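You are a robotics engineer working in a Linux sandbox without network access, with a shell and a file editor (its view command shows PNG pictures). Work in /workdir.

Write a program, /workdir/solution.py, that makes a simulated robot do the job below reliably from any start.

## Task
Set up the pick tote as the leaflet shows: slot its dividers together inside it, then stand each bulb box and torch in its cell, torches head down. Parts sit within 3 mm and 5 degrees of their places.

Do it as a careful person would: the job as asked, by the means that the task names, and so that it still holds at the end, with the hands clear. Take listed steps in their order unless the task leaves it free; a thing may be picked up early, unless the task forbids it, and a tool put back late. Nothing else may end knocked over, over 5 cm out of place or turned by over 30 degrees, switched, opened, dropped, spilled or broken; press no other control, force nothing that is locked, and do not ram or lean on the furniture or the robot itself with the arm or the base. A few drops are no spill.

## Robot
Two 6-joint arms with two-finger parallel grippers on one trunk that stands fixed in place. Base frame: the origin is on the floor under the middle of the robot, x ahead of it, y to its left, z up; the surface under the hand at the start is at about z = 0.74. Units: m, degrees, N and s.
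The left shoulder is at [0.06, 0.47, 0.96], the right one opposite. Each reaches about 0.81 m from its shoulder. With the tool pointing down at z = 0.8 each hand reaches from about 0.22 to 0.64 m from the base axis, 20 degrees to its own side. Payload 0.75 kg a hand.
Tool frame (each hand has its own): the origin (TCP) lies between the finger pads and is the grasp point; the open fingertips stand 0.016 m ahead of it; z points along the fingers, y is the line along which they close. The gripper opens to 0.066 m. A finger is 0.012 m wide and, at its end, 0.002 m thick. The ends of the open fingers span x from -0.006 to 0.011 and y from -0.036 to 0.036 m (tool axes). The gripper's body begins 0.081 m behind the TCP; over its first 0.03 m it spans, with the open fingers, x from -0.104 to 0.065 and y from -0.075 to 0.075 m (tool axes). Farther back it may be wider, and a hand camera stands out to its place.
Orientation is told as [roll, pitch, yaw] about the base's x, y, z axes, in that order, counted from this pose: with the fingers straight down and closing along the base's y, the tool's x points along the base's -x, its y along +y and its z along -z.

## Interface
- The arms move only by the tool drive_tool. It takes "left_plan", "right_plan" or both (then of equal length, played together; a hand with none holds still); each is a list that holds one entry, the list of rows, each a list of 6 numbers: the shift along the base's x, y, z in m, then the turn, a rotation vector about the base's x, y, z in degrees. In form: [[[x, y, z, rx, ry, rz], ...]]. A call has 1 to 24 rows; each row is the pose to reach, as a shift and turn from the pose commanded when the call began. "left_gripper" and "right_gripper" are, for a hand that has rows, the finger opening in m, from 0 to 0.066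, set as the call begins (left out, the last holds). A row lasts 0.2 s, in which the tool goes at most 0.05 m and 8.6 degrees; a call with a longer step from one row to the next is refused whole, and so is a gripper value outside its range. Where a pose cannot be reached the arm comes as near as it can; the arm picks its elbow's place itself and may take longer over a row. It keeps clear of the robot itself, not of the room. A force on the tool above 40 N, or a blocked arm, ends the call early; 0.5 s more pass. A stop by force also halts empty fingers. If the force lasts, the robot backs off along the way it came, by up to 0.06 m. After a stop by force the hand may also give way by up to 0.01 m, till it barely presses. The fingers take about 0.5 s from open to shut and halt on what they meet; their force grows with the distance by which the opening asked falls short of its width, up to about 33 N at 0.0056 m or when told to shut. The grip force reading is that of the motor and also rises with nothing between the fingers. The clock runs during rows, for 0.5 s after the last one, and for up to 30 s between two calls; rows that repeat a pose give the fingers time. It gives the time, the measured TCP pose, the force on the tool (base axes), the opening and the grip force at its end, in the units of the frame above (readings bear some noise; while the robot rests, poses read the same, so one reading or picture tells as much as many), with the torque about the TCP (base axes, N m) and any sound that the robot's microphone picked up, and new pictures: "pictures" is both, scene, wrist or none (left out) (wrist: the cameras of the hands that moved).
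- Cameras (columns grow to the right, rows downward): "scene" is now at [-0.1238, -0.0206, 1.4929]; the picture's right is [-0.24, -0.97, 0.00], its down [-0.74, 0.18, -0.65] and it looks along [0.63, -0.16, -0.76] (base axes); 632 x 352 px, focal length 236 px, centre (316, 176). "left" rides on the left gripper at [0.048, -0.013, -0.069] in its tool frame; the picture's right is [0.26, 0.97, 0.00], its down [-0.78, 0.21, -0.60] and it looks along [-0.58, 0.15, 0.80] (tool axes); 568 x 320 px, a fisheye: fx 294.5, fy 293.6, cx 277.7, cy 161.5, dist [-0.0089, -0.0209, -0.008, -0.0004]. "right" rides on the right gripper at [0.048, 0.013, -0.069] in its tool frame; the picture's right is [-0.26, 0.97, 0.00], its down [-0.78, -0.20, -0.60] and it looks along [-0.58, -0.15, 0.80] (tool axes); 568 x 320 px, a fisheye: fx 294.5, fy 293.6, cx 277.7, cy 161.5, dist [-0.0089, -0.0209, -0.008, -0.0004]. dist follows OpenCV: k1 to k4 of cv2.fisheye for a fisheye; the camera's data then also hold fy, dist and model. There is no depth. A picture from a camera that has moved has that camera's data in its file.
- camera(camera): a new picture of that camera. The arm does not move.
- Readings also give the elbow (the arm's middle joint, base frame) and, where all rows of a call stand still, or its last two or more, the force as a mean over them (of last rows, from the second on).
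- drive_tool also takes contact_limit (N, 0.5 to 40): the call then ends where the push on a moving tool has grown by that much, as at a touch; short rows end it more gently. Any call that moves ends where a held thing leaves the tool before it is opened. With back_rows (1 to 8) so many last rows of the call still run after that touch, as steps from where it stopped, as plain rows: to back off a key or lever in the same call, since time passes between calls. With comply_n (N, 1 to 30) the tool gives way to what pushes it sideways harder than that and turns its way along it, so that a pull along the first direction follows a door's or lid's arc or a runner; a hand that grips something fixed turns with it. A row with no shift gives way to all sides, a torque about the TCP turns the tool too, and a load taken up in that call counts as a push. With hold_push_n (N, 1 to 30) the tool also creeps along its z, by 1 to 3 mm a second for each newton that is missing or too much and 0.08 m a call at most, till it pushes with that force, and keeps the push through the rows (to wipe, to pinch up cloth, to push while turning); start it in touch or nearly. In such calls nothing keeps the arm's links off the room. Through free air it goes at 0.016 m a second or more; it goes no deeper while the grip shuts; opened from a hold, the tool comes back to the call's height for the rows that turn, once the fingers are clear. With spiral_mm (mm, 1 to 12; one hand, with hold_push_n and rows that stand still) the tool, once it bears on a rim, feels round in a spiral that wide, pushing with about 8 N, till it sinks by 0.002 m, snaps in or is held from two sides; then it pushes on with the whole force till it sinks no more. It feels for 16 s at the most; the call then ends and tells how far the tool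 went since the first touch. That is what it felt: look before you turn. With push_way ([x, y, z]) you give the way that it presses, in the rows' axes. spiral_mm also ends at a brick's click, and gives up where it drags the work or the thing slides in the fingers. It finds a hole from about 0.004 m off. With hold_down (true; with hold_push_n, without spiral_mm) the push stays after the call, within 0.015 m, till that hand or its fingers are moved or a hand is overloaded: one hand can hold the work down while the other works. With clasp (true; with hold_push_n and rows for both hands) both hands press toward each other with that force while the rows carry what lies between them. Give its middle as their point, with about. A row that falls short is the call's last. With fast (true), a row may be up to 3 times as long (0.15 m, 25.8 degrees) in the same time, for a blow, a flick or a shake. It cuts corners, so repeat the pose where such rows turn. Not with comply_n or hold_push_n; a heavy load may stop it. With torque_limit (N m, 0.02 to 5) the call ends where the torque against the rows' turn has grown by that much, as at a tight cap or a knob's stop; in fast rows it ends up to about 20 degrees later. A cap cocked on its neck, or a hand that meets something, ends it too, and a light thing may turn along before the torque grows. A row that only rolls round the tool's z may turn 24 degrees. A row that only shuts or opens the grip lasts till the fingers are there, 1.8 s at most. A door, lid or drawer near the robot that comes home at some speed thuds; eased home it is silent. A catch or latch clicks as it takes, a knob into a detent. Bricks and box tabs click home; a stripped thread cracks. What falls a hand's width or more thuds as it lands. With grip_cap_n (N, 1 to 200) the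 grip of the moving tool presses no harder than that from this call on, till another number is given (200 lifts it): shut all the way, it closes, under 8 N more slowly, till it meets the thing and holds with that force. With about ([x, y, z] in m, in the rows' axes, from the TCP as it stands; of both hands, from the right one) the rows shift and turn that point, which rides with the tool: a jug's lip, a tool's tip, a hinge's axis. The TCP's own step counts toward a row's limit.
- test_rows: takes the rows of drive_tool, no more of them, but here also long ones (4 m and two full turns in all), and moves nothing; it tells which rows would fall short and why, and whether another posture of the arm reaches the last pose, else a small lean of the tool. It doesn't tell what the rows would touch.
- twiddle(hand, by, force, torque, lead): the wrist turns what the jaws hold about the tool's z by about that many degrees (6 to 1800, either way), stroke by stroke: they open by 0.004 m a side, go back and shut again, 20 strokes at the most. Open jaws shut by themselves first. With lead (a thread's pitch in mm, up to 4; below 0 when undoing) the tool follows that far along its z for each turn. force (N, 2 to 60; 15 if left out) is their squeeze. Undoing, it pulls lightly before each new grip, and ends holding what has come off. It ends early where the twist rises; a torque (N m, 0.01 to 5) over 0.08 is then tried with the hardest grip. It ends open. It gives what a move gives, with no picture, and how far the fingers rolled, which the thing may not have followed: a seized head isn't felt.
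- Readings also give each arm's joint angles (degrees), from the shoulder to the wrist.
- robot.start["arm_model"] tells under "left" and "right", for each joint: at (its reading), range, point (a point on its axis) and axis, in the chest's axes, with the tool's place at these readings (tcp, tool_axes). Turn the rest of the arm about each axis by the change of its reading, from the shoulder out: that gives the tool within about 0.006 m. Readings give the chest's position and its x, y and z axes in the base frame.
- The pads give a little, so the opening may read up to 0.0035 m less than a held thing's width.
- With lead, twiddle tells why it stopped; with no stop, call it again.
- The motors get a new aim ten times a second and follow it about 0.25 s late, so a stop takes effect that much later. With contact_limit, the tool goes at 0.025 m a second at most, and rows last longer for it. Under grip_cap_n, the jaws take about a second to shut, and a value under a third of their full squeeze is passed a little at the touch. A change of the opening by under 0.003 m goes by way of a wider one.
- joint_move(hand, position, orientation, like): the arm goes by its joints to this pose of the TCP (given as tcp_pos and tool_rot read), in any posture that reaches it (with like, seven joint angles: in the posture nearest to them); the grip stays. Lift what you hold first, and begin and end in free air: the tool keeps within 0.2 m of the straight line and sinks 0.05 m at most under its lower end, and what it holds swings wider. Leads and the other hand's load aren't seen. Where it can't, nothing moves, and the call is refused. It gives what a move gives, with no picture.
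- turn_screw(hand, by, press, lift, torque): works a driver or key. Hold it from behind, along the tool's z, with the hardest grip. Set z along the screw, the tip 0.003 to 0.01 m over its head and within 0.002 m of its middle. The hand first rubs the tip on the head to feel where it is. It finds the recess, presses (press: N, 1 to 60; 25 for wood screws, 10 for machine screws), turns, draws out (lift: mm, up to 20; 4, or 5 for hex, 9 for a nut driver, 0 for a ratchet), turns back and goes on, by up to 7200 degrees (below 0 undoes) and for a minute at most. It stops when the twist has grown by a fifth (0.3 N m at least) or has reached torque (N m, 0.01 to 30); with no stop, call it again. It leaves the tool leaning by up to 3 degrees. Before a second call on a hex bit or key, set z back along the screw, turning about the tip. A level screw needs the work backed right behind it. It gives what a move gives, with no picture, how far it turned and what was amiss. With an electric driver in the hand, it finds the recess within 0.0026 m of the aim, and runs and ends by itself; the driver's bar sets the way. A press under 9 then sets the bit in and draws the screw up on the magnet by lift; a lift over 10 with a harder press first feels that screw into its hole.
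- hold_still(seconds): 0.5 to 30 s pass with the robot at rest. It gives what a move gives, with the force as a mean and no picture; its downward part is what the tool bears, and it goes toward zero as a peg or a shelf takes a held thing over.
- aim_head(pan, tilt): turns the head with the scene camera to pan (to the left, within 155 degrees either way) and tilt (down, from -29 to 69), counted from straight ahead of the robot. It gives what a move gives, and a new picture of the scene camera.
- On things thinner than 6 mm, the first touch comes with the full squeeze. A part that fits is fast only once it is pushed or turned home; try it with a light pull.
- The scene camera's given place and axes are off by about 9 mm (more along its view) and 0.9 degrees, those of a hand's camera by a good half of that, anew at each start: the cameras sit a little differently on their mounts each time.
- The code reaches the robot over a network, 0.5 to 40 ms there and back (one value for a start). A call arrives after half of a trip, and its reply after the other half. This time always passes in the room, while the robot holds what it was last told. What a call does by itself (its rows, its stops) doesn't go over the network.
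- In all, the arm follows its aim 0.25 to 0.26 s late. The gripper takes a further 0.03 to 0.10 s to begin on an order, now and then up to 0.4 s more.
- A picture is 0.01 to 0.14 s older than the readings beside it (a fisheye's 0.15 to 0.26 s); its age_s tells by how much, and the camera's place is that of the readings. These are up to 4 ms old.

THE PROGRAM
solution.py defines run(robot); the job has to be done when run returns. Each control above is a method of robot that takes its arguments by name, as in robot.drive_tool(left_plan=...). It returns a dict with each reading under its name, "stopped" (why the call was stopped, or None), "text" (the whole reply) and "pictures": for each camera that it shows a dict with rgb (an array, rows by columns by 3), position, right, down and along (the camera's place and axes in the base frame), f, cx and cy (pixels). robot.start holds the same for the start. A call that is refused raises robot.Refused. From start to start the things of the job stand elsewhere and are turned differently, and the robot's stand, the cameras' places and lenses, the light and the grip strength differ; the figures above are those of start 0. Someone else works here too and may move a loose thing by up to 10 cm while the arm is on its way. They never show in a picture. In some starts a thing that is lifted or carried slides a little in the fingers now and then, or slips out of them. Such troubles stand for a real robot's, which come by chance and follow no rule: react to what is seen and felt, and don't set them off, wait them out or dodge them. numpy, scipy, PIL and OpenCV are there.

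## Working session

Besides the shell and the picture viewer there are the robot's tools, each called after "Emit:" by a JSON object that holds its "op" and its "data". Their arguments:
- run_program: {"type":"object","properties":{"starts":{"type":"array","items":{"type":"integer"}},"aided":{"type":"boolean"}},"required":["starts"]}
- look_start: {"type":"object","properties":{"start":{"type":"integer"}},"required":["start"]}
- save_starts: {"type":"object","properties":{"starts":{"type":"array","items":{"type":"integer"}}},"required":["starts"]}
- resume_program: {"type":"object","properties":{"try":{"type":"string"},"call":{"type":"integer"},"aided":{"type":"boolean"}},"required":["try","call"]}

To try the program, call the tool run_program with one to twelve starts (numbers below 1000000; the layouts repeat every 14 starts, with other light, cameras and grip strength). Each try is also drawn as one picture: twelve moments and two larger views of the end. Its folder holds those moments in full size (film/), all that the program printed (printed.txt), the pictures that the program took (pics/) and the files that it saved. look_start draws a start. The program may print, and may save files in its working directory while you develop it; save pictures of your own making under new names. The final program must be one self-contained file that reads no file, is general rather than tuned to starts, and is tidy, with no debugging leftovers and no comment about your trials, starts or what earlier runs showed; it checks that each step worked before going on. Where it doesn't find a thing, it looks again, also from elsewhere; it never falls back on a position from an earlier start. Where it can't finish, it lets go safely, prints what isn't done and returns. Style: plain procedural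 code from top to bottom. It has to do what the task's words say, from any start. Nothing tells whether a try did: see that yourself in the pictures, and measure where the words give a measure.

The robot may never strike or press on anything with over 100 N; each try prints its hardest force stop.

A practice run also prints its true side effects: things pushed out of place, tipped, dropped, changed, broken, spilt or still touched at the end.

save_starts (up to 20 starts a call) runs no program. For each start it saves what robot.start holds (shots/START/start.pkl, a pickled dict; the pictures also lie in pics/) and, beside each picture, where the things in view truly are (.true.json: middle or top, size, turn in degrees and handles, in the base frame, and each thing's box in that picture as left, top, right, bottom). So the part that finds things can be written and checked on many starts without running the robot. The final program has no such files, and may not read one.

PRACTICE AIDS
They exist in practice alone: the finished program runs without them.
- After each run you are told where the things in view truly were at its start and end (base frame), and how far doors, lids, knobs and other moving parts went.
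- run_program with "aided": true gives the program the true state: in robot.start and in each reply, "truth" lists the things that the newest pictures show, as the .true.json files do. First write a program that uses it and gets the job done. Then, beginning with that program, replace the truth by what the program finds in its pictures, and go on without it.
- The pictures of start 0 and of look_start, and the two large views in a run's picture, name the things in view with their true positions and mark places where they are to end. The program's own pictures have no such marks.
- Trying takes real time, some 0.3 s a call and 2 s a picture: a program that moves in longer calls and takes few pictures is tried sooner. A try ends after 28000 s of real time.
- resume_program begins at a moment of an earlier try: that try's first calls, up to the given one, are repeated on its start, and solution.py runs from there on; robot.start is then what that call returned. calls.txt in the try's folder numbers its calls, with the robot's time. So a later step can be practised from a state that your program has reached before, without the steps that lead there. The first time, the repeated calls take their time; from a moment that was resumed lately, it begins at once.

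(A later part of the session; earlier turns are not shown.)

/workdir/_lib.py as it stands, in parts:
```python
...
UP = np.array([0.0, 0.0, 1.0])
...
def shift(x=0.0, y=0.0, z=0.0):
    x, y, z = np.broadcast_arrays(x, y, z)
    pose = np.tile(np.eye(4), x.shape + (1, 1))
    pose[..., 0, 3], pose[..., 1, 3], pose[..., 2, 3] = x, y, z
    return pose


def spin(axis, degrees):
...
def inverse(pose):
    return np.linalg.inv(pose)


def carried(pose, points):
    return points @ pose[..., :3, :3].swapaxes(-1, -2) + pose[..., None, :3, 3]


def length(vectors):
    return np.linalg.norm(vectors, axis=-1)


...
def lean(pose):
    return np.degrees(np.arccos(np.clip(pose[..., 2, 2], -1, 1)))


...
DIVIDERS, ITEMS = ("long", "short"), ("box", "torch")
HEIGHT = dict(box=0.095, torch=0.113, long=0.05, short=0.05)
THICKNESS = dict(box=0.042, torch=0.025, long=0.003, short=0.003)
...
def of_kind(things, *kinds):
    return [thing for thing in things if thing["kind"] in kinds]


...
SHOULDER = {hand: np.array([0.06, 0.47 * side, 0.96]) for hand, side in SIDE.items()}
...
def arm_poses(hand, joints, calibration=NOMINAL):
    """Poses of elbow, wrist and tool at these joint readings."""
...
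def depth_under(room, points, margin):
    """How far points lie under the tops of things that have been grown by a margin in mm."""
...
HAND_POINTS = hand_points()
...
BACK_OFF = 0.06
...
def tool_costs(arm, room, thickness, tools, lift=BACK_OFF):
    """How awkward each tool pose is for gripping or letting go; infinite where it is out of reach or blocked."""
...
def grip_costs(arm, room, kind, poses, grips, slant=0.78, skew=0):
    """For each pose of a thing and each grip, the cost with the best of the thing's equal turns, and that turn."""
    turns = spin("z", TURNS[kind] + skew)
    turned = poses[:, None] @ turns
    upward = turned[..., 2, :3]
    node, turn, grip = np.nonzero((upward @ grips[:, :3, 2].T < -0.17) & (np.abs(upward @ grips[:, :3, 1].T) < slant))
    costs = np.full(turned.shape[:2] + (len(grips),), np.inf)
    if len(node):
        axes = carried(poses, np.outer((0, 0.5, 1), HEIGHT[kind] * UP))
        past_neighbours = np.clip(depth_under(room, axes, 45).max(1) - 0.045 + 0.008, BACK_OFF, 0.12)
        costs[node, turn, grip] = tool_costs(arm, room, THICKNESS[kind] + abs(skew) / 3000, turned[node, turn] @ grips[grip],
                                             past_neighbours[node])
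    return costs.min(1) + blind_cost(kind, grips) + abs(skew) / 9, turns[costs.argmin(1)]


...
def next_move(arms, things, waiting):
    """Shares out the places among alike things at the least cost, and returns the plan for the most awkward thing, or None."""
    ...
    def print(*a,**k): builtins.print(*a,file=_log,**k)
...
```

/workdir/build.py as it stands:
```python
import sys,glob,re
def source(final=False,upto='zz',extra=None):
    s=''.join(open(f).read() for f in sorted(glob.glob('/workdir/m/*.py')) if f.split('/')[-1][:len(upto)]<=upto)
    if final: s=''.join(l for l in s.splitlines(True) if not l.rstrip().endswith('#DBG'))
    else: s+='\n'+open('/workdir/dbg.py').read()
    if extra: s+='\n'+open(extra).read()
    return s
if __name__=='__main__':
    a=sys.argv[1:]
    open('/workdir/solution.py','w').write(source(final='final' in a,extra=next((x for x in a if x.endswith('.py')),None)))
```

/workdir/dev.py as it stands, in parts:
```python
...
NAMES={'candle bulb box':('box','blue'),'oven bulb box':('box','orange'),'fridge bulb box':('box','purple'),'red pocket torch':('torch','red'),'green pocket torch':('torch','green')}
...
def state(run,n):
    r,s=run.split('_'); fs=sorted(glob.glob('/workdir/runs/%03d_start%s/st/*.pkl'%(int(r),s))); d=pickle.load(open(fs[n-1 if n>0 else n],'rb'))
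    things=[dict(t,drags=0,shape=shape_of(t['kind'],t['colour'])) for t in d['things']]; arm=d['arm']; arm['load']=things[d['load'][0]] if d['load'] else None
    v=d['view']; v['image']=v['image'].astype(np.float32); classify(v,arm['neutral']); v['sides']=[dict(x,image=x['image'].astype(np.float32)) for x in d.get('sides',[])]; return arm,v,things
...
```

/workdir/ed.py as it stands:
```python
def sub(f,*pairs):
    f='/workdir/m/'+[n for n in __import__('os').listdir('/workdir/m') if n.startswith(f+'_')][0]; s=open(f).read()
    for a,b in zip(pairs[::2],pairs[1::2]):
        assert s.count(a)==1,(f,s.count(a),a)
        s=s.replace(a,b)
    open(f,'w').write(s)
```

Emit:
{"op": "run_program", "data": {"starts": [34,36,32,31,39,37,35,28,29,30,33,41], "aided": true}}

```text
start 34: the program did not end by itself; ended at 1128 s after 563 calls; force stops 0; side effects: none; picture: runs/018_start34/film.png
truly, at the start (base frame, m): long divider middle [0.343, -0.18, 0.774], turned -90.0 degrees; short divider middle [0.383, 0.025, 0.774], turned -90.0 degrees; short divider middle [0.458, 0.025, 0.774], turned -90.0 degrees; short divider middle [0.533, 0.025, 0.774], turned -90.0 degrees; candle bulb box middle [0.311, -0.358, 0.796], turned 59.0 degrees; candle bulb box middle [0.648, 0.054, 0.761], turned 117.0 degrees; oven bulb box middle [0.39, 0.176, 0.796], turned -67.0 degrees; fridge bulb box middle [0.43, -0.63, 0.787], turned -27.0 degrees; red pocket torch middle [0.51, -0.555, 0.805], turned -112.0 degrees; green pocket torch middle [0.575, -0.262, 0.805], turned -11.0 degrees; green pocket torch middle [0.531, -0.465, 0.805], turned 136.0 degrees; red pocket torch middle [0.693, -0.522, 0.757], turned 80.0 degrees; pick tote middle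 [0.466, -0.18, 0.777], turned -90.0 degrees; tote kit board middle [0.443, -0.18, 0.751], turned -90.0 degrees; shipping label middle [0.543, 0.365, 0.815], turned -90.0 degrees; label feeder middle [0.569, 0.365, 0.777], turned -90.0 degrees
truly, at the end (base frame, m): long divider middle [0.468, -0.18, 0.778], turned -90.0 degrees; short divider middle [0.468, -0.123, 0.778], turned 180.0 degrees; short divider middle [0.468, -0.237, 0.778], turned 180.0 degrees; short divider middle [0.468, -0.18, 0.778], turned -180.0 degrees; candle bulb box middle [0.497, -0.15, 0.8], turned -180.0 degrees; candle bulb box middle [0.496, -0.094, 0.8], turned 90.0 degrees; oven bulb box middle [0.496, -0.208, 0.8], turned 180.0 degrees; fridge bulb box middle [0.496, -0.266, 0.8], turned -90.0 degrees; red pocket torch middle [0.51, -0.555, 0.805], turned -112.0 degrees; green pocket torch middle [0.575, -0.262, 0.805], turned -11.0 degrees; green pocket torch middle [0.531, -0.465, 0.805], turned 136.0 degrees; red pocket torch middle [0.439, -0.094, 0.809], turned 123.0 degrees; pick tote middle [0.465, -0.18, 0.777], turned -90.0 degrees; tote kit board middle [0.443, -0.18, 0.751], turned -90.0 degrees; tote leaflet middle [0.772, -0.193, 0.873], turned -80.0 degrees; shipping label middle [0.543, 0.365, 0.815], turned -90.0 degrees

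start 36: the program did not end by itself; ended at 729 s after 376 calls; force stops 0; side effects: none; picture: runs/018_start36/film.png
truly, at the start (base frame, m): long divider middle [0.343, -0.03, 0.774], turned -90.0 degrees; short divider middle [0.383, 0.175, 0.774], turned -90.0 degrees; short divider middle [0.458, 0.175, 0.774], turned -90.0 degrees; short divider middle [0.533, 0.175, 0.774], turned -90.0 degrees; candle bulb box middle [0.337, -0.36, 0.796], turned -5.0 degrees; candle bulb box middle [0.617, 0.333, 0.792], turned 32.0 degrees; oven bulb box middle [0.522, 0.339, 0.796], turned -167.0 degrees; fridge bulb box middle [0.432, -0.197, 0.796], turned 17.0 degrees; red pocket torch middle [0.579, -0.11, 0.805], turned -56.0 degrees; green pocket torch middle [0.617, -0.205, 0.796], turned -36.0 degrees; green pocket torch middle [0.528, -0.215, 0.805], turned 14.0 degrees; red pocket torch middle [0.689, -0.395, 0.757], turned 96.0 degrees; folded teal t-shirt middle [0.47, -0.902, 0.771], turned -89.0 degrees; folded teal t-shirt middle [0.473, -0.897, 0.75], turned -91.0 degrees; pick tote middle [0.466, -0.03, 0.777], turned -90.0 degrees; tote kit board middle [0.443, -0.03, 0.751], turned -90.0 degrees
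truly, at the end (base frame, m): long divider middle [0.469, -0.03, 0.778], turned -90.0 degrees; short divider middle [0.469, -0.031, 0.778], turned 0.0 degrees; short divider middle [0.47, 0.026, 0.778], turned 0.0 degrees; short divider middle [0.469, -0.087, 0.778], turned 180.0 degrees; candle bulb box middle [0.498, -0.003, 0.8], turned 0.0 degrees; candle bulb box middle [0.618, 0.333, 0.792], turned 32.0 degrees; oven bulb box middle [0.499, -0.058, 0.8], turned 88.0 degrees; fridge bulb box middle [0.432, -0.197, 0.796], turned 17.0 degrees; red pocket torch middle [0.579, -0.11, 0.805], turned -56.0 degrees; green pocket torch middle [0.617, -0.205, 0.796], turned -36.0 degrees; green pocket torch middle [0.528, -0.215, 0.805], turned 14.0 degrees; red pocket torch middle [0.689, -0.395, 0.757], turned 96.0 degrees; pick tote middle [0.466, -0.031, 0.777], turned -90.0 degrees; tote kit board middle [0.443, -0.03, 0.751], turned -90.0 degrees; tote leaflet middle [0.798, -0.105, 0.873], turned -78.0 degrees; shipping label middle [0.543, 0.515, 0.815], turned -90.0 degrees

start 32: the program ran to its end; ended at 1574 s after 753 calls; force stops 0; side effects: none; picture: runs/018_start32/film.png
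truly, at the start (base frame, m): long divider middle [0.343, -0.03, 0.774], turned -90.0 degrees; short divider middle [0.383, 0.175, 0.774], turned -90.0 degrees; short divider middle [0.458, 0.175, 0.774], turned -90.0 degrees; short divider middle [0.533, 0.175, 0.774], turned -90.0 degrees; candle bulb box middle [0.538, -0.381, 0.796], turned -173.0 degrees; candle bulb box middle [0.396, 0.291, 0.796], turned -23.0 degrees; oven bulb box middle [0.635, 0.069, 0.761], turned 136.0 degrees; fridge bulb box middle [0.556, -0.311, 0.796], turned 76.0 degrees; red pocket torch middle [0.634, -0.156, 0.796], turned 178.0 degrees; green pocket torch middle [0.58, -0.035, 0.805], turned 75.0 degrees; green pocket torch middle [0.434, -0.49, 0.796], turned -85.0 degrees; red pocket torch middle [0.469, -0.355, 0.805], turned 16.0 degrees; pick tote middle [0.465, -0.03, 0.777], turned -90.0 degrees; tote kit board middle [0.443, -0.03, 0.751], turned -90.0 degrees
truly, at the end (base frame, m): long divider middle [0.468, -0.029, 0.778], turned -90.0 degrees; short divider middle [0.468, 0.028, 0.778], turned 0.0 degrees; short divider middle [0.468, -0.086, 0.778], turned -180.0 degrees; short divider middle [0.468, -0.03, 0.778], turned 0.0 degrees; candle bulb box middle [0.497, -0.001, 0.8], turned 180.0 degrees; candle bulb box middle [0.496, 0.057, 0.8], turned 0.0 degrees; oven bulb box middle [0.496, -0.059, 0.8], turned -90.0 degrees; fridge bulb box middle [0.497, -0.115, 0.8], turned 90.0 degrees; red pocket torch middle [0.439, 0.055, 0.809], turned 145.0 degrees; green pocket torch middle [0.441, -0.001, 0.809], turned 82.0 degrees; green pocket torch middle [0.439, -0.057, 0.809], turned -134.0 degrees; red pocket torch middle [0.441, -0.116, 0.809], turned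 37.0 degrees; shipping label middle [0.543, 0.515, 0.815], turned -90.0 degrees; label feeder middle [0.569, 0.515, 0.777], turned -90.0 degrees

start 31: the program did not end by itself; ended at 769 s after 399 calls; force stops 0; side effects: none; picture: runs/018_start31/film.png
truly, at the start (base frame, m): long divider middle [0.343, -0.03, 0.774], turned -90.0 degrees; short divider middle [0.383, 0.175, 0.774], turned -90.0 degrees; short divider middle [0.458, 0.175, 0.774], turned -90.0 degrees; short divider middle [0.533, 0.175, 0.774], turned -90.0 degrees; candle bulb box middle [0.49, -0.247, 0.796], turned -95.0 degrees; candle bulb box middle [0.63, 0.101, 0.787], turned 147.0 degrees; oven bulb box middle [0.507, 0.331, 0.796], turned 50.0 degrees; fridge bulb box middle [0.635, -0.13, 0.767], turned 85.0 degrees; red pocket torch middle [0.38, -0.304, 0.805], turned -121.0 degrees; green pocket torch middle [0.697, -0.33, 0.757], turned 83.0 degrees; green pocket torch middle [0.404, -0.396, 0.805], turned -59.0 degrees; red pocket torch middle [0.476, -0.524, 0.757], turned -178.0 degrees; pick tote middle [0.465, -0.03, 0.777], turned -90.0 degrees; tote kit board middle [0.443, -0.03, 0.751], turned -90.0 degrees
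truly, at the end (base frame, m): long divider middle [0.469, -0.03, 0.778], turned -90.0 degrees; short divider middle [0.469, -0.03, 0.778], turned 0.0 degrees; short divider middle [0.468, 0.027, 0.778], turned 0.0 degrees; short divider middle [0.469, -0.087, 0.778], turned -180.0 degrees; candle bulb box middle [0.49, -0.247, 0.796], turned -95.0 degrees; candle bulb box middle [0.63, 0.101, 0.787], turned 147.0 degrees; oven bulb box middle [0.497, -0.057, 0.8], turned -90.0 degrees; fridge bulb box middle [0.27, -0.508, 0.761], turned -30.0 degrees; red pocket torch middle [0.38, -0.304, 0.805], turned -121.0 degrees; green pocket torch middle [0.697, -0.33, 0.757], turned 83.0 degrees; green pocket torch middle [0.404, -0.396, 0.805], turned -59.0 degrees; red pocket torch middle [0.476, -0.524, 0.757], turned -178.0 degrees; shipping label middle [0.543, 0.515, 0.815], turned -90.0 degrees; folded teal t-shirt middle [0.47, -0.902, 0.771], turned -89.0 degrees; folded teal t-shirt middle [0.473, -0.898, 0.75], turned -91.0 degrees; blue tape gun middle [0.632, -0.567, 0.769], turned 3.0 degrees

start 39: the program ran to its end; ended at 1297 s after 622 calls; force stops 0; side effects: none; picture: runs/018_start39/film.png
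truly, at the start (base frame, m): long divider middle [0.293, -0.03, 0.774], turned -90.0 degrees; short divider middle [0.333, 0.175, 0.774], turned -90.0 degrees; short divider middle [0.408, 0.175, 0.774], turned -90.0 degrees; short divider middle [0.483, 0.175, 0.774], turned -90.0 degrees; candle bulb box middle [0.423, -0.388, 0.796], turned -94.0 degrees; candle bulb box middle [0.531, 0.133, 0.796], turned -50.0 degrees; oven bulb box middle [0.586, 0.049, 0.784], turned -1.0 degrees; fridge bulb box middle [0.593, -0.085, 0.79], turned -68.0 degrees; red pocket torch middle [0.413, -0.247, 0.805], turned 165.0 degrees; green pocket torch middle [0.489, -0.407, 0.805], turned 160.0 degrees; green pocket torch middle [0.58, -0.211, 0.796], turned 20.0 degrees; red pocket torch middle [0.298, -0.406, 0.805], turned -66.0 degrees; pick tote middle [0.415, -0.03, 0.777], turned -90.0 degrees; tote kit board middle [0.393, -0.03, 0.751], turned -90.0 degrees; tote leaflet middle [0.708, 0.101, 0.873], turned -92.0 degrees
truly, at the end (base frame, m): long divider middle [0.419, -0.031, 0.778], turned 90.0 degrees; short divider middle [0.419, -0.088, 0.778], turned -180.0 degrees; short divider middle [0.42, 0.025, 0.778], turned 0.0 degrees; short divider middle [0.42, -0.032, 0.778], turned 0.0 degrees; candle bulb box middle [0.448, -0.003, 0.8], turned -90.0 degrees; candle bulb box middle [0.447, 0.054, 0.8], turned -90.0 degrees; oven bulb box middle [0.448, -0.06, 0.8], turned -90.0 degrees; fridge bulb box middle [0.447, -0.116, 0.8], turned -90.0 degrees; red pocket torch middle [0.392, 0.054, 0.809], turned 127.0 degrees; green pocket torch middle [0.391, -0.059, 0.809], turned -154.0 degrees; green pocket torch middle [0.391, -0.003, 0.809], turned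 -8.0 degrees; red pocket torch middle [0.391, -0.116, 0.809], turned -136.0 degrees; shipping label middle [0.493, 0.515, 0.815], turned -90.0 degrees; label feeder middle [0.519, 0.515, 0.777], turned -90.0 degrees

start 37: the program did not end by itself; ended at 716 s after 393 calls; force stops 0; side effects: none; picture: runs/018_start37/film.png
truly, at the start (base frame, m): long divider middle [0.293, -0.13, 0.774], turned -90.0 degrees; short divider middle [0.333, 0.075, 0.774], turned -90.0 degrees; short divider middle [0.408, 0.075, 0.774], turned -90.0 degrees; short divider middle [0.483, 0.075, 0.774], turned -90.0 degrees; candle bulb box middle [0.6, -0.556, 0.761], turned 145.0 degrees; candle bulb box middle [0.29, 0.142, 0.796], turned -74.0 degrees; oven bulb box middle [0.384, 0.187, 0.796], turned 178.0 degrees; fridge bulb box middle [0.626, -0.444, 0.761], turned -15.0 degrees; red pocket torch middle [0.401, -0.357, 0.805], turned 91.0 degrees; green pocket torch middle [0.566, -0.193, 0.796], turned 39.0 degrees; green pocket torch middle [0.277, -0.474, 0.805], turned -130.0 degrees; red pocket torch middle [0.576, -0.352, 0.796], turned -66.0 degrees; pick tote middle [0.415, -0.13, 0.777], turned -90.0 degrees; tote kit board middle [0.393, -0.13, 0.751], turned -90.0 degrees; shipping label middle [0.493, 0.415, 0.815], turned -90.0 degrees; label feeder middle [0.519, 0.415, 0.777], turned -90.0 degrees
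truly, at the end (base frame, m): long divider middle [0.418, -0.132, 0.778], turned -90.0 degrees; short divider middle [0.419, -0.074, 0.778], turned 180.0 degrees; short divider middle [0.418, -0.131, 0.778], turned 180.0 degrees; short divider middle [0.418, -0.188, 0.778], turned 180.0 degrees; candle bulb box middle [0.472, -0.327, 0.77], turned -141.0 degrees; candle bulb box middle [0.29, 0.142, 0.796], turned -74.0 degrees; oven bulb box middle [0.289, -0.009, 0.796], turned 23.0 degrees; fridge bulb box middle [0.445, -0.217, 0.8], turned 179.0 degrees; red pocket torch middle [0.401, -0.357, 0.805], turned 91.0 degrees; green pocket torch middle [0.566, -0.193, 0.796], turned 39.0 degrees; green pocket torch middle [0.277, -0.474, 0.805], turned -130.0 degrees; red pocket torch middle [0.576, -0.352, 0.796], turned -66.0 degrees; pick tote middle [0.416, -0.132, 0.777], turned -90.0 degrees; tote kit board middle [0.393, -0.13, 0.751], turned -90.0 degrees; tote leaflet middle [0.739, -0.196, 0.873], turned -96.0 degrees; shipping label middle [0.493, 0.415, 0.815], turned -90.0 degrees

start 35: the program ran to its end; ended at 1621 s after 818 calls; force stops 0; side effects: none; picture: runs/018_start35/film.png
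truly, at the start (base frame, m): long divider middle [0.293, -0.13, 0.774], turned -90.0 degrees; short divider middle [0.333, 0.075, 0.774], turned -90.0 degrees; short divider middle [0.408, 0.075, 0.774], turned -90.0 degrees; short divider middle [0.483, 0.075, 0.774], turned -90.0 degrees; candle bulb box middle [0.59, -0.179, 0.761], turned -97.0 degrees; candle bulb box middle [0.303, 0.24, 0.796], turned -101.0 degrees; oven bulb box middle [0.395, 0.356, 0.761], turned -16.0 degrees; fridge bulb box middle [0.293, -0.427, 0.796], turned -23.0 degrees; red pocket torch middle [0.509, -0.624, 0.757], turned -5.0 degrees; green pocket torch middle [0.604, -0.127, 0.772], turned -77.0 degrees; green pocket torch middle [0.326, -0.343, 0.805], turned 69.0 degrees; red pocket torch middle [0.589, -0.469, 0.796], turned -37.0 degrees; pick tote middle [0.415, -0.13, 0.777], turned -90.0 degrees; tote kit board middle [0.393, -0.13, 0.751], turned -90.0 degrees
truly, at the end (base frame, m): long divider middle [0.418, -0.13, 0.778], turned -90.0 degrees; short divider middle [0.418, -0.073, 0.778], turned 180.0 degrees; short divider middle [0.418, -0.13, 0.778], turned 180.0 degrees; short divider middle [0.418, -0.187, 0.778], turned 0.0 degrees; candle bulb box middle [0.447, -0.102, 0.8], turned -90.0 degrees; candle bulb box middle [0.445, -0.046, 0.8], turned 90.0 degrees; oven bulb box middle [0.447, -0.159, 0.8], turned -1.0 degrees; fridge bulb box middle [0.447, -0.216, 0.8], turned -90.0 degrees; red pocket torch middle [0.39, -0.217, 0.809], turned 101.0 degrees; green pocket torch middle [0.389, -0.102, 0.809], turned -75.0 degrees; green pocket torch middle [0.39, -0.159, 0.809], turned 97.0 degrees; red pocket torch middle [0.39, -0.044, 0.809],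 turned 120.0 degrees; shipping label middle [0.493, 0.415, 0.815], turned -90.0 degrees; label feeder middle [0.519, 0.415, 0.777], turned -90.0 degrees

start 28: the program ran to its end; ended at 1602 s after 785 calls; force stops 0; side effects: none; picture: runs/018_start28/film.png
truly, at the start (base frame, m): long divider middle [0.343, -0.08, 0.774], turned -90.0 degrees; short divider middle [0.383, 0.125, 0.774], turned -90.0 degrees; short divider middle [0.458, 0.125, 0.774], turned -90.0 degrees; short divider middle [0.533, 0.125, 0.774], turned -90.0 degrees; candle bulb box middle [0.379, -0.261, 0.796], turned 159.0 degrees; candle bulb box middle [0.32, 0.166, 0.796], turned -107.0 degrees; oven bulb box middle [0.385, 0.263, 0.796], turned -165.0 degrees; fridge bulb box middle [0.618, -0.317, 0.792], turned -123.0 degrees; red pocket torch middle [0.491, -0.394, 0.805], turned 166.0 degrees; green pocket torch middle [0.455, -0.326, 0.805], turned -179.0 degrees; green pocket torch middle [0.397, -0.579, 0.757], turned 155.0 degrees; red pocket torch middle [0.569, -0.191, 0.805], turned -176.0 degrees; pick tote middle [0.465, -0.08, 0.777], turned -90.0 degrees; tote kit board middle [0.443, -0.08, 0.751], turned -90.0 degrees
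truly, at the end (base frame, m): long divider middle [0.468, -0.08, 0.778], turned 90.0 degrees; short divider middle [0.469, -0.137, 0.778], turned -180.0 degrees; short divider middle [0.468, -0.08, 0.778], turned 0.0 degrees; short divider middle [0.468, -0.023, 0.778], turned 0.0 degrees; candle bulb box middle [0.497, -0.052, 0.8], turned -90.0 degrees; candle bulb box middle [0.496, 0.005, 0.8], turned -90.0 degrees; oven bulb box middle [0.498, -0.108, 0.8], turned -89.0 degrees; fridge bulb box middle [0.496, -0.165, 0.8], turned -90.0 degrees; red pocket torch middle [0.44, -0.166, 0.809], turned 136.0 degrees; green pocket torch middle [0.44, -0.108, 0.809], turned 73.0 degrees; green pocket torch middle [0.44, -0.051, 0.809], turned -20.0 degrees; red pocket torch middle [0.441, 0.006, 0.809], turned -116.0 degrees; shipping label middle [0.543, 0.465, 0.815], turned -90.0 degrees; label feeder middle [0.569, 0.465, 0.777], turned -90.0 degrees

start 29: the program ran to its end; ended at 1208 s after 573 calls; force stops 0; side effects: none; picture: runs/018_start29/film.png
truly, at the start (base frame, m): long divider middle [0.293, -0.08, 0.774], turned -90.0 degrees; short divider middle [0.333, 0.125, 0.774], turned -90.0 degrees; short divider middle [0.408, 0.125, 0.774], turned -90.0 degrees; short divider middle [0.483, 0.125, 0.774], turned -90.0 degrees; candle bulb box middle [0.375, -0.336, 0.796], turned 129.0 degrees; candle bulb box middle [0.323, 0.26, 0.796], turned 6.0 degrees; oven bulb box middle [0.483, 0.302, 0.796], turned 69.0 degrees; fridge bulb box middle [0.42, -0.424, 0.796], turned -48.0 degrees; red pocket torch middle [0.345, -0.451, 0.805], turned 39.0 degrees; green pocket torch middle [0.497, -0.312, 0.805], turned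 -85.0 degrees; green pocket torch middle [0.608, -0.13, 0.772], turned -101.0 degrees; red pocket torch middle [0.523, -0.463, 0.805], turned -147.0 degrees; pick tote middle [0.416, -0.08, 0.777], turned -90.0 degrees; tote kit board middle [0.393, -0.08, 0.751], turned -90.0 degrees
truly, at the end (base frame, m): long divider middle [0.42, -0.08, 0.778], turned -89.0 degrees; short divider middle [0.42, -0.081, 0.778], turned -179.0 degrees; short divider middle [0.42, -0.137, 0.778], turned -179.0 degrees; short divider middle [0.42, -0.024, 0.778], turned 1.0 degrees; candle bulb box middle [0.449, -0.052, 0.8], turned 90.0 degrees; candle bulb box middle [0.447, 0.005, 0.8], turned 90.0 degrees; oven bulb box middle [0.448, -0.11, 0.8], turned -89.0 degrees; fridge bulb box middle [0.451, -0.166, 0.8], turned 1.0 degrees; red pocket torch middle [0.392, -0.166, 0.809], turned 131.0 degrees; green pocket torch middle [0.392, -0.109, 0.809], turned -133.0 degrees; green pocket torch middle [0.391, -0.054, 0.809], turned -145.0 degrees; red pocket torch middle [0.392, 0.005, 0.809], turned 58.0 degrees; shipping label middle [0.493, 0.465, 0.815], turned -90.0 degrees; label feeder middle [0.519, 0.465, 0.777], turned -90.0 degrees

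start 30: the program did not end by itself; ended at 459 s after 260 calls; force stops 0; side effects: none; picture: runs/018_start30/film.png
truly, at the start (base frame, m): long divider middle [0.343, 0.02, 0.774], turned -90.0 degrees; short divider middle [0.383, 0.225, 0.774], turned -90.0 degrees; short divider middle [0.458, 0.225, 0.774], turned -90.0 degrees; short divider middle [0.533, 0.225, 0.774], turned -90.0 degrees; candle bulb box middle [0.464, -0.467, 0.761], turned 98.0 degrees; candle bulb box middle [0.466, 0.491, 0.761], turned -50.0 degrees; oven bulb box middle [0.324, 0.314, 0.796], turned 2.0 degrees; fridge bulb box middle [0.453, -0.284, 0.796], turned 155.0 degrees; red pocket torch middle [0.303, -0.279, 0.805], turned 180.0 degrees; green pocket torch middle [0.383, -0.292, 0.805], turned -21.0 degrees; green pocket torch middle [0.617, -0.266, 0.796], turned 102.0 degrees; red pocket torch middle [0.626, -0.123, 0.796], turned 93.0 degrees; pick tote middle [0.465, 0.02, 0.777], turned -90.0 degrees; tote kit board middle [0.443, 0.02, 0.751], turned -90.0 degrees; shipping label middle [0.543, 0.565, 0.815], turned -90.0 degrees
truly, at the end (base frame, m): long divider middle [0.467, 0.021, 0.778], turned -90.0 degrees; short divider middle [0.467, 0.078, 0.778], turned 0.0 degrees; short divider middle [0.467, 0.021, 0.778], turned 0.0 degrees; short divider middle [0.467, -0.036, 0.778], turned 0.0 degrees; candle bulb box middle [0.464, -0.467, 0.761], turned 98.0 degrees; candle bulb box middle [0.466, 0.491, 0.761], turned -50.0 degrees; oven bulb box middle [0.324, 0.314, 0.796], turned 2.0 degrees; fridge bulb box middle [0.453, -0.284, 0.796], turned 155.0 degrees; red pocket torch middle [0.303, -0.279, 0.805],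 turned 180.0 degrees; green pocket torch middle [0.383, -0.292, 0.805], turned -21.0 degrees; green pocket torch middle [0.617, -0.266, 0.796], turned 102.0 degrees; red pocket torch middle [0.626, -0.123, 0.796], turned 93.0 degrees; pick tote middle [0.465, 0.021, 0.777], turned -90.0 degrees; tote kit board middle [0.443, 0.02, 0.751], turned -90.0 degrees; tote leaflet middle [0.781, 0.021, 0.873], turned -85.0 degrees

start 33: the program did not end by itself; ended at 424 s after 255 calls; force stops 0; side effects: none; picture: runs/018_start33/film.png
truly, at the start (base frame, m): long divider middle [0.293, -0.13, 0.774], turned -90.0 degrees; short divider middle [0.333, 0.075, 0.774], turned -90.0 degrees; short divider middle [0.408, 0.075, 0.774], turned -90.0 degrees; short divider middle [0.483, 0.075, 0.774], turned -90.0 degrees; candle bulb box middle [0.456, -0.308, 0.796], turned -179.0 degrees; candle bulb box middle [0.432, 0.195, 0.796], turned 35.0 degrees; oven bulb box middle [0.587, 0.199, 0.787], turned 105.0 degrees; fridge bulb box middle [0.358, -0.602, 0.761], turned -116.0 degrees; red pocket torch middle [0.298, -0.382, 0.805], turned -48.0 degrees; green pocket torch middle [0.536, -0.188, 0.805], turned 81.0 degrees; green pocket torch middle [0.4, -0.473, 0.805], turned -171.0 degrees; red pocket torch middle [0.283, -0.634, 0.758], turned -179.0 degrees; pick tote middle [0.416, -0.13, 0.777], turned -90.0 degrees; tote kit board middle [0.393, -0.13, 0.751], turned -90.0 degrees; shipping label middle [0.493, 0.415, 0.815], turned -90.0 degrees; label feeder middle [0.519, 0.415, 0.777], turned -90.0 degrees
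truly, at the end (base frame, m): long divider middle [0.418, -0.13, 0.778], turned -90.0 degrees; short divider middle [0.418, -0.073, 0.778], turned -180.0 degrees; short divider middle [0.419, -0.13, 0.778], turned 180.0 degrees; short divider middle [0.418, -0.187, 0.778], turned -180.0 degrees; candle bulb box middle [0.456, -0.308, 0.796], turned -179.0 degrees; candle bulb box middle [0.432, 0.195, 0.796], turned 35.0 degrees; oven bulb box middle [0.587, 0.199, 0.787], turned 105.0 degrees; fridge bulb box middle [0.358, -0.602, 0.761], turned -116.0 degrees; red pocket torch middle [0.298, -0.382, 0.805], turned -48.0 degrees; green pocket torch middle [0.536, -0.188, 0.805], turned 81.0 degrees; green pocket torch middle [0.4, -0.473, 0.805], turned -171.0 degrees; red pocket torch middle [0.283, -0.634, 0.758], turned -179.0 degrees; pick tote middle [0.416, -0.13, 0.777], turned -90.0 degrees; tote kit board middle [0.393, -0.13, 0.751], turned -90.0 degrees; tote leaflet middle [0.723, -0.177, 0.873], turned -104.0 degrees; shipping label middle [0.493, 0.415, 0.815], turned -90.0 degrees

start 41: the program did not end by itself; ended at 676 s after 355 calls; force stops 0; side effects: none; picture: runs/018_start41/film.png
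truly, at the start (base frame, m): long divider middle [0.343, -0.08, 0.774], turned -90.0 degrees; short divider middle [0.383, 0.125, 0.774], turned -90.0 degrees; short divider middle [0.458, 0.125, 0.774], turned -90.0 degrees; short divider middle [0.533, 0.125, 0.774], turned -90.0 degrees; candle bulb box middle [0.394, -0.364, 0.796], turned -170.0 degrees; candle bulb box middle [0.317, 0.175, 0.796], turned -45.0 degrees; oven bulb box middle [0.661, 0.159, 0.761], turned 59.0 degrees; fridge bulb box middle [0.352, -0.458, 0.796], turned -59.0 degrees; red pocket torch middle [0.576, -0.082, 0.805], turned -94.0 degrees; green pocket torch middle [0.628, -0.208, 0.796], turned 8.0 degrees; green pocket torch middle [0.31, -0.392, 0.805], turned -84.0 degrees; red pocket torch middle [0.612, -0.356, 0.796], turned 96.0 degrees; pick tote middle [0.465, -0.08, 0.777], turned -90.0 degrees; tote kit board middle [0.443, -0.08, 0.751], turned -90.0 degrees; shipping label middle [0.543, 0.465, 0.815], turned -90.0 degrees; label feeder middle [0.569, 0.465, 0.777], turned -90.0 degrees
truly, at the end (base frame, m): long divider middle [0.467, -0.081, 0.778], turned 90.0 degrees; short divider middle [0.466, -0.138, 0.778], turned 180.0 degrees; short divider middle [0.467, -0.08, 0.778], turned 0.0 degrees; short divider middle [0.467, -0.023, 0.778], turned 0.0 degrees; candle bulb box middle [0.394, -0.364, 0.796], turned -170.0 degrees; candle bulb box middle [0.317, 0.175, 0.796], turned -45.0 degrees; oven bulb box middle [0.252, -0.008, 0.761], turned 1.0 degrees; fridge bulb box middle [0.352, -0.458, 0.796], turned -59.0 degrees; red pocket torch middle [0.576, -0.082, 0.805], turned -94.0 degrees; green pocket torch middle [0.628, -0.208, 0.796], turned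 8.0 degrees; green pocket torch middle [0.31, -0.392, 0.805], turned -84.0 degrees; red pocket torch middle [0.612, -0.356, 0.796], turned 96.0 degrees; tote kit board middle [0.443, -0.08, 0.751], turned -90.0 degrees; pick tote middle [0.464, -0.08, 0.777], turned -90.0 degrees
```

```bash
cd /workdir; for s in 34 36 31 37 30 33 41; do echo == $s; tail -4 runs/018_start$s/printed.txt | cut -c1-200; done
```

```text
== 34
== 36
== 31
== 37
== 30
== 33
== 41
```

```bash
cd /workdir && for s in 34 36 31 37 30 33 41; do echo == $s; ls -la runs/018_start$s/ | awk '{print $5,$8,$9}' | tr '\n' ';'; echo; tail -2 runs/018_start$s/dbg.txt | cut -c1-160; tail -1 runs/018_start$s/calls.txt; done; ls -la --time-style=full-iso runs/018_start3[25]/dbg.txt; free -m
```

```text
== 34
  ;4096 05:16 .;4096 04:51 ..;12241 1970 calls.txt;52618 05:15 dbg.txt;4096 05:16 film;1239773 1970 film.png;12288 05:15 pics;0 04:50 printed.txt;256456 05:15 servo.pkl;112652 04:50 solution.py;4096 05:15 st;
      track red 185/272 [-0.4 -0.2  0.1  0.   0.   0.9]
DONE None True misfit 0.19
563 1127.5 s camera
== 36
  ;4096 05:10 .;4096 04:51 ..;8095 1970 calls.txt;30697 05:10 dbg.txt;4096 05:10 film;1234685 1970 film.png;12288 05:10 pics;0 04:51 printed.txt;177489 05:10 servo.pkl;112652 04:51 solution.py;4096 05:10 st;
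      track blue 137/148 [ 0.5  0.3 -0.1 -0.   0.   0. ]
DONE None True misfit 0.30
376 729.4 s camera
== 31
  ;4096 05:10 .;4096 04:51 ..;8587 1970 calls.txt;34879 05:10 dbg.txt;4096 05:10 film;1216298 1970 film.png;12288 05:10 pics;0 04:50 printed.txt;185151 05:10 servo.pkl;112652 04:50 solution.py;4096 05:10 st;
DONE the hand met something on the way to it False misfit 9.00
The purple bulb box: the hand met something on the way to it.
399 768.9 s drive_tool
== 37
  ;4096 05:09 .;4096 04:51 ..;8453 1970 calls.txt;35054 05:06 dbg.txt;4096 05:09 film;1254209 1970 film.png;12288 05:06 pics;0 04:50 printed.txt;177115 05:06 servo.pkl;112652 04:50 solution.py;4096 05:06 st;
      track purple 122/150 [-2.8  0.3 -0.2 -0.  -0.  -1.5]
DONE None True misfit 0.92
393 716.2 s camera
== 30
  ;4096 05:02 .;4096 04:51 ..;5550 1970 calls.txt;21609 05:01 dbg.txt;4096 05:02 film;1233530 1970 film.png;4096 05:01 pics;0 04:51 printed.txt;122319 05:01 servo.pkl;112652 04:51 solution.py;4096 05:01 st;
      track white 123/123 [-0.1  0.2  0.   0.1  0.  -0. ]
DONE None True misfit 0.03
260 458.7 s drive_tool
== 33
  ;4096 05:00 .;4096 04:51 ..;5431 1970 calls.txt;21052 04:57 dbg.txt;4096 05:00 film;1212317 1970 film.png;4096 04:57 pics;0 04:50 printed.txt;115855 04:57 servo.pkl;112652 04:50 solution.py;4096 04:57 st;
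      track white 121/121 [0.7 0.3 0.  0.  0.  0. ]
DONE None True misfit 0.23
255 423.6 s drive_tool
== 41
  ;4096 05:09 .;4096 04:51 ..;7634 1970 calls.txt;30734 05:09 dbg.txt;4096 05:09 film;1264688 1970 film.png;12288 05:06 pics;0 04:51 printed.txt;166376 05:06 servo.pkl;112652 04:51 solution.py;4096 05:06 st;
      track orange 308/437 [ 0.4 -3.1  0.6 -0.7  0.8  0.1]
DONE None False misfit 9.00
355 676.5 s camera
-rw-r--r-- 1 agent agent 95405 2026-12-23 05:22:34.412173183 +0000 runs/018_start32/dbg.txt
-rw-r--r-- 1 agent agent 80279 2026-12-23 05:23:17.356171254 +0000 runs/018_start35/dbg.txt
               total        used        free      shared  buff/cache   available
Mem:            3984         378        2894          13         948        3606
Swap:              0           0           0
```

```bash
cd /workdir && dmesg 2>/dev/null | grep -i "oom\|killed" | tail -3; export OMP_NUM_THREADS=1; cat > t39.py <<'E'
from dev import *
import tracemalloc,resource
arm,v,T=state('16_20',35); armR=state('16_20',20)[0]; arms=[armR,arm]
print('base MB',resource.getrusage(0).ru_maxrss//1024)
tracemalloc.start()
for kind in ITEMS:
    t0=time.time(); tracemalloc.reset_peak(); p=next_move(arms,T,[t for t in of_kind(T,kind)]); print(kind,'peak MB',tracemalloc.get_traced_memory()[1]>>20,'%.1fs'%(time.time()-t0),p['cost'])
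print('max MB',resource.getrusage(0).ru_maxrss//1024)
E
python3 t39.py
```

```text
base MB 123
box peak MB 790 10.9s 12.348848637144584
torch peak MB 784 10.2s 3.806163566007607
max MB 931
```

```bash
cd /workdir && export OMP_NUM_THREADS=1; python3 - <<'E'
from ed import sub
sub('i','''    node, turn, grip = np.nonzero((upward @ grips[:, :3, 2].T < -0.17) & (np.abs(upward @ grips[:, :3, 1].T) < slant))
    costs = np.full(turned.shape[:2] + (len(grips),), np.inf)
    if len(node):
        axes = carried(poses, np.outer((0, 0.5, 1), HEIGHT[kind] * UP))
        past_neighbours = np.clip(depth_under(room, axes, 45).max(1) - 0.045 + 0.008, BACK_OFF, 0.12)
        costs[node, turn, grip] = tool_costs(arm, room, THICKNESS[kind] + abs(skew) / 3000, turned[node, turn] @ grips[grip],
                                             past_neighbours[node])
''','''    downward = np.argwhere((upward @ grips[:, :3, 2].T < -0.17) & (np.abs(upward @ grips[:, :3, 1].T) < slant))
    axes = carried(poses, np.outer((0, 0.5, 1), HEIGHT[kind] * UP))
    lifts = np.clip(depth_under(room, axes, 45).max(1) - 0.045 + 0.008, BACK_OFF, 0.12)
    costs = np.full(turned.shape[:2] + (len(grips),), np.inf)
    for batch in range(0, len(downward), 500):
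        node, turn, grip = downward[batch:batch + 500].T
        costs[node, turn, grip] = tool_costs(arm, room, THICKNESS[kind] + abs(skew) / 3000, turned[node, turn] @ grips[grip], lifts[node])
''')
E
python3 t39.py; for s in 32 39 35 28 29 34 36 31 37 41; do echo == $s; grep "^PLAN\|^DONE\|STOP\|CHECK.*misfit [0-9].[6-9]\|CHECK.*misfit [1-9]\|pinched\|put:" runs/018_start$s/dbg.txt | awk '/^PLAN/{p=$2" "$3; next} /^DONE None True misfit 0.[0-6]/{n++; next} /^DONE None False misfit 9/{r++; next} {print "  ",p,":",substr($0,1,110)} END{print "   ok",n,"regrips",r}'; done
```

```text
base MB 123
box peak MB 89 10.1s 12.348848637144584
torch peak MB 52 9.4s 3.806163566007607
max MB 196
== 32
   green torch : DONE None True misfit 0.80
   green torch : DONE None True misfit 0.76
   red torch : CHECK orange bulb box False misfit 1.78
   ok 13 regrips 2
== 39
   orange bulb : DONE None True misfit 0.75
   ok 12 regrips 1
== 35
   orange bulb : DONE something was moved False misfit 9.00
   orange bulb : DONE something was moved False misfit 9.00
   orange bulb : DONE something was moved False misfit 9.00
   orange bulb : DONE something was moved False misfit 9.00
   orange bulb : DONE something was moved False misfit 9.00
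   orange bulb : DONE something was moved False misfit 9.00
   orange bulb : DONE something was moved False misfit 9.00
   ok 12 regrips 4
== 28
   orange bulb : DONE something was moved False misfit 9.00
   blue bulb : DONE None True misfit 0.81
   blue bulb : DONE None True misfit 0.83
   ok 14 regrips 2
== 29
   green torch : DONE None True misfit 0.72
   red torch : CHECK green torch False misfit 0.74
   ok 11 regrips 1
== 34
   blue bulb :    pinched 0.0433
   ok 9 regrips 3
== 36
   ok 6 regrips 1
== 31
   purple bulb :    STOP right fell short [-65.94  24.03 141.65  48.82  59.12  15.37] [-69.19  15.11 140.75  43.36  67.33  23.0
   purple bulb : DONE the hand met something on the way to it False misfit 9.00
   purple bulb :    STOP right fell short [-65.69  24.08 141.57  48.71  58.97  15.78] [-68.36  15.45 140.54  43.86  66.75  23.1
   purple bulb : DONE the hand met something on the way to it False misfit 9.00
   purple bulb :    STOP right fell short [-61.01  20.26 144.8   50.55  52.39  18.25] [-64.22  11.78 143.21  44.3   60.3   26.3
   purple bulb : DONE the hand met something on the way to it False misfit 9.00
   ok 5 regrips 2
== 37
   purple bulb : DONE None True misfit 0.92
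   ok 4 regrips 3
== 41
   ok 4 regrips 2
```

```bash
cd /workdir && export OMP_NUM_THREADS=1; grep -A4 "STOP" runs/018_start31/dbg.txt | cut -c1-420 | head -6; grep -B9 "STOP" runs/018_start31/dbg.txt | grep "look\|PLAN\|settle" | cut -c1-140 | head; python3 - <<'E'
from dev import *
for j in ([-69.19,15.11,140.75,43.36,67.33,23.0],[-65.94,25,142,48.82,59.12,15.37]):
    e,w,t=arm_poses('right',np.array(j)); P=carried(t,HAND_POINTS)
    print(e[:3,3],w[:3,3],t[:3,3],t[:3,0],'min base dist',length(P[:,:2]-SHOULDER['right'][:2]).min(),P[length(P[:,:2]-SHOULDER['right'][:2]).argmin()],'lowest',P[P[:,2].argmin()], 'plate', P[np.argmin(length(np.maximum(P*[1,-1,1]-[0.14,0.575,0.83],0)))],length(np.maximum(P*[1,-1,1]-[0.14,0.575,0.83],0)).min())
E
```

```text
   STOP right fell short [-65.94  24.03 141.65  48.82  59.12  15.37] [-69.19  15.11 140.75  43.36  67.33  23.03] s far as the arm can: row 3 (row 3: the arm would meet the robot's body; short by 0.006 m and 0.0 degrees)
right joints allow a turn about the tool's z of: [100.0, 0.0]
chest position: [-0.0, -0.0001, 0.9603]
chest axes: [[1.0, 0.0, 0.0], [0.0, 1.0, 0.0], [0.0, 0.0, 1.0]]
head pan, tilt: [0.0, 48.0]
--
  look 78 right t=696 [-71.  -3. 135.  37.  86.  36.] w 0.0659
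  look 79 right t=700 [-71.  15. 139.  41.  69.  23.] w 0.0617
  look 80 right t=740 [-71.  -2. 135.  38.  85.  36.] w 0.0659
  look 81 right t=745 [-71.  15. 139.  41.  69.  24.] w 0.0617
  look 82 right t=761 [-66.  -6. 137.  36.  81.  41.] w 0.0659
  look 83 right t=766 [-66.  12. 142.  42.  62.  27.] w 0.0617
[ 0.11 -0.6   1.23] [ 0.15 -0.71  0.96] [ 0.24 -0.58  0.84] [0.37 0.5  0.78] min base dist 0.13895315610633427 [ 0.15 -0.57  0.91] lowest [ 0.18 -0.7   0.81] plate [ 0.13 -0.6   0.86] 0.04119537858917432
[ 0.13 -0.64  1.21] [ 0.16 -0.7   0.91] [ 0.24 -0.56  0.79] [0.37 0.51 0.78] min base dist 0.1330265404093396 [ 0.16 -0.56  0.86] lowest [ 0.19 -0.69  0.76] plate [ 0.15 -0.58  0.83] 0.006282621840340385
```

```bash
cd /workdir && export OMP_NUM_THREADS=1; cat > t40.py <<'E'
from dev import *
import re
# t40.py rundirs : placements: estimate vs truth (relative to the long divider)
def load(d,n): return pickle.load(open('%s/st/%03d.pkl'%(d,n),'rb'))
def rel(tr,colour,near):
    ld=[t for t in tr if t['name']=='pick tote'] ; it=[t for t in tr if NAMES.get(t['name'],(0,0))[1]==colour]
    if not ld or not it: return None
    F=shift(*ld[0]['centre'][:2])@spin('z',ld[0]['yaw']+90)@shift(0.0028); P=[carried(inverse(F),np.array([t['centre']]))[0] for t in it]
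    k=np.argmin([length(p[:2]-near[:2]) for p in P]); return P[k],it[k]
alls=[]
for d in sys.argv[1:]:
    n=0
    for l in open(d+'/dbg.txt'):
        if l.startswith('  look'): n=int(l.split()[1])
        if l.startswith('PLAN'): plan=l.split(); tilt=l.split('tilt')[1].split()[0]; down=[]
        if l.startswith('    down'): down.append(np.array(re.findall(r'-?\d+\.\d*',l),float))
        if l.startswith('DONE None True') and plan[2]!='divider':
            s=load(d,n); T=s['things']; F=T[2]['pose']; 
            tool=s['arm']['fix']@arm_poses(s['arm']['hand'],s['arm']['joints'],s['arm']['calibration'])[2]; at=(tool@shift(z=BACK_OFF))[:3,3]
            th=min([t for t in T if t['colour']==plan[1] and t['kind'] in ITEMS],key=lambda t:length(t['pose'][:2,3]-at[:2]))
            g=carried(inverse(F),th['pose'][None,:3,3])[0]; r=rel(s['view']['truth'],plan[1],g)
            if r is None: continue
            e=(r[0]-g)[:2]*1e3; m=float(l.split()[-1]); alls.append((length(e),m,th['kind']=='box'))
            if m>0.6 or length(e)>1.9 or os.environ.get('V'): print(d[5:],n,plan[1],s['arm']['hand'],'tilt %d'%(180-lean(tool)),'true',e.round(1),'%.1f'%length(e),r[1]['yaw'] if th['kind']=='box' else '',r[1]['tilt'],'est %.1f'%(3*m),'down',[x[:2] for x in down][-2:],down[-1][2:])
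a=np.array(alls); print(len(a),'true rms',np.sqrt((a[:,0]**2).mean()),'est rms',3*np.sqrt((a[:,1]**2).mean()))
E
python3 t40.py runs/018_* runs/016_start{12,20,21,22,24,25}
```

```text
018_start28 82 blue left tilt 30 true [ 1.5 -1.2] 1.9 -89.0 0 est 1.9 down [array([ 0.5, -1.1])] [ 0.  -0.4 -0.   0.1]
018_start28 112 blue left tilt 35 true [-2.6  1.2] 2.8 -91.0 0 est 2.4 down [array([-0.4, -0.1])] [ 0.9  0.1  0.1 -0.1]
018_start28 128 blue right tilt 29 true [-2.1 -1.3] 2.4 -90.0 0 est 2.5 down [array([-0.7,  0. ])] [ 0.3 -0.1  0.1  0.1]
018_start29 60 orange left tilt 52 true [-1.8 -2. ] 2.7 -89.0 0 est 0.5 down [array([ 0.1, -0.9])] [ 0.4 -0.1 -0.1  0. ]
018_start29 100 green left tilt 47 true [-0.9 -1.9] 2.1  0 est 2.2 down [array([-0.1, -0.8])] [ 0.   0.1  0.1 -0. ]
018_start32 96 blue left tilt 23 true [-2.1  1.6] 2.6 0.0 0 est 1.2 down [array([-0.2, -0.3])] [-0.1 -0.2 -0.1 -0.1]
018_start32 123 red right tilt 35 true [-1.4 -1.3] 2.0  0 est 1.0 down [array([-0.8, -0.2])] [ 0.9  0.1  0.1 -0.2]
018_start32 131 green right tilt 12 true [-1.5 -2.1] 2.6  0 est 2.4 down [array([1.5, 0.8])] [-0.3  0.1 -0.2  0.1]
018_start32 143 green right tilt 12 true [-0.3 -2.4] 2.4  0 est 2.3 down [array([ 0.5, -0.8])] [-0.3 -0.2 -0.1  0.1]
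018_start32 171 orange right tilt 29 true [-1.2 -1.8] 2.1 -90.0 0 est 1.2 down [array([ 0.4, -0.6])] [-0.1  0.  -0.1 -0.1]
018_start35 133 blue left tilt 35 true [-1.3 -1.5] 2.0 90.0 0 est 1.4 down [array([-0.3, -1.5])] [ 0.6 -0.2 -0.  -0.1]
018_start37 84 purple right tilt 52 true [-2.4  0.5] 2.4 179.0 0 est 2.8 down [array([0.3, 0.1])] [ 0.1 -0.  -0.1 -0.1]
018_start39 67 purple right tilt 72 true [-0.5  0.4] 0.6 -90.0 0 est 1.9 down [array([0.4, 0.6])] [ 0.2  0.4 -0.1 -0.2]
018_start39 76 orange left tilt 41 true [-1.3  2.5] 2.8 -90.0 0 est 2.2 down [array([ 0.3, -0.2])] [ 0.6  0.  -0.2 -0.1]
016_start12 43 purple left tilt 56 true [-2.3  1.5] 2.7 -97.0 0 est 3.5 down [array([ 2.1, -1.6]), array([ 0.2, -1. ])] [-0.3 -0.2 -0.2 -0.1]
016_start12 60 purple right tilt 41 true [-1.9  1.3] 2.3 -180.0 0 est 2.8 down [array([1.3, 1.2])] [ 0.3  0.1 -0.3  0.2]
016_start12 76 orange left tilt 41 true [-2.3  0.5] 2.4 -89.0 0 est 1.2 down [array([ 1.5, -1.4]), array([-0. , -1.7])] [-0.2 -0.7  0.1  0.3]
016_start12 127 green left tilt 24 true [-1.8 -1.6] 2.4  0 est 2.0 down [array([-0.2, -0.4])] [-0.1 -0.2  0.2  0.2]
016_start20 74 blue right tilt 0 true [ 1.2 -0.2] 1.2 -90.0 0 est 2.2 down [array([ 1. , -0.1])] [-0.8  0.  -0.1  0. ]
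016_start22 108 red right tilt 24 true [1.1 1.5] 1.9  0 est 2.7 down [array([0.9, 0.3])] [ 1.7  0.2 -0.3  0.2]
016_start24 82 green right tilt 47 true [0.7 2.5] 2.6  0 est 2.0 down [array([0.8, 1.1])] [ 0.9  0.3 -0.   0.1]
016_start24 90 red right tilt 37 true [1.9 1.7] 2.5  0 est 3.0 down [array([1. , 0.4])] [ 0.4  0.2  0.  -0.3]
016_start24 98 green right tilt 38 true [-0.   2.9] 2.9  0 est 2.5 down [array([-0.3,  1.6])] [0.2 0.4 0.2 0. ]
016_start25 71 orange left tilt 48 true [-1.3 -1.5] 2.0 -91.0 0 est 0.5 down [array([ 0.1, -1.2])] [ 1.1 -0.2 -0.1 -0. ]
109 true rms 1.4138412427609872 est rms 1.2874564212808324
```

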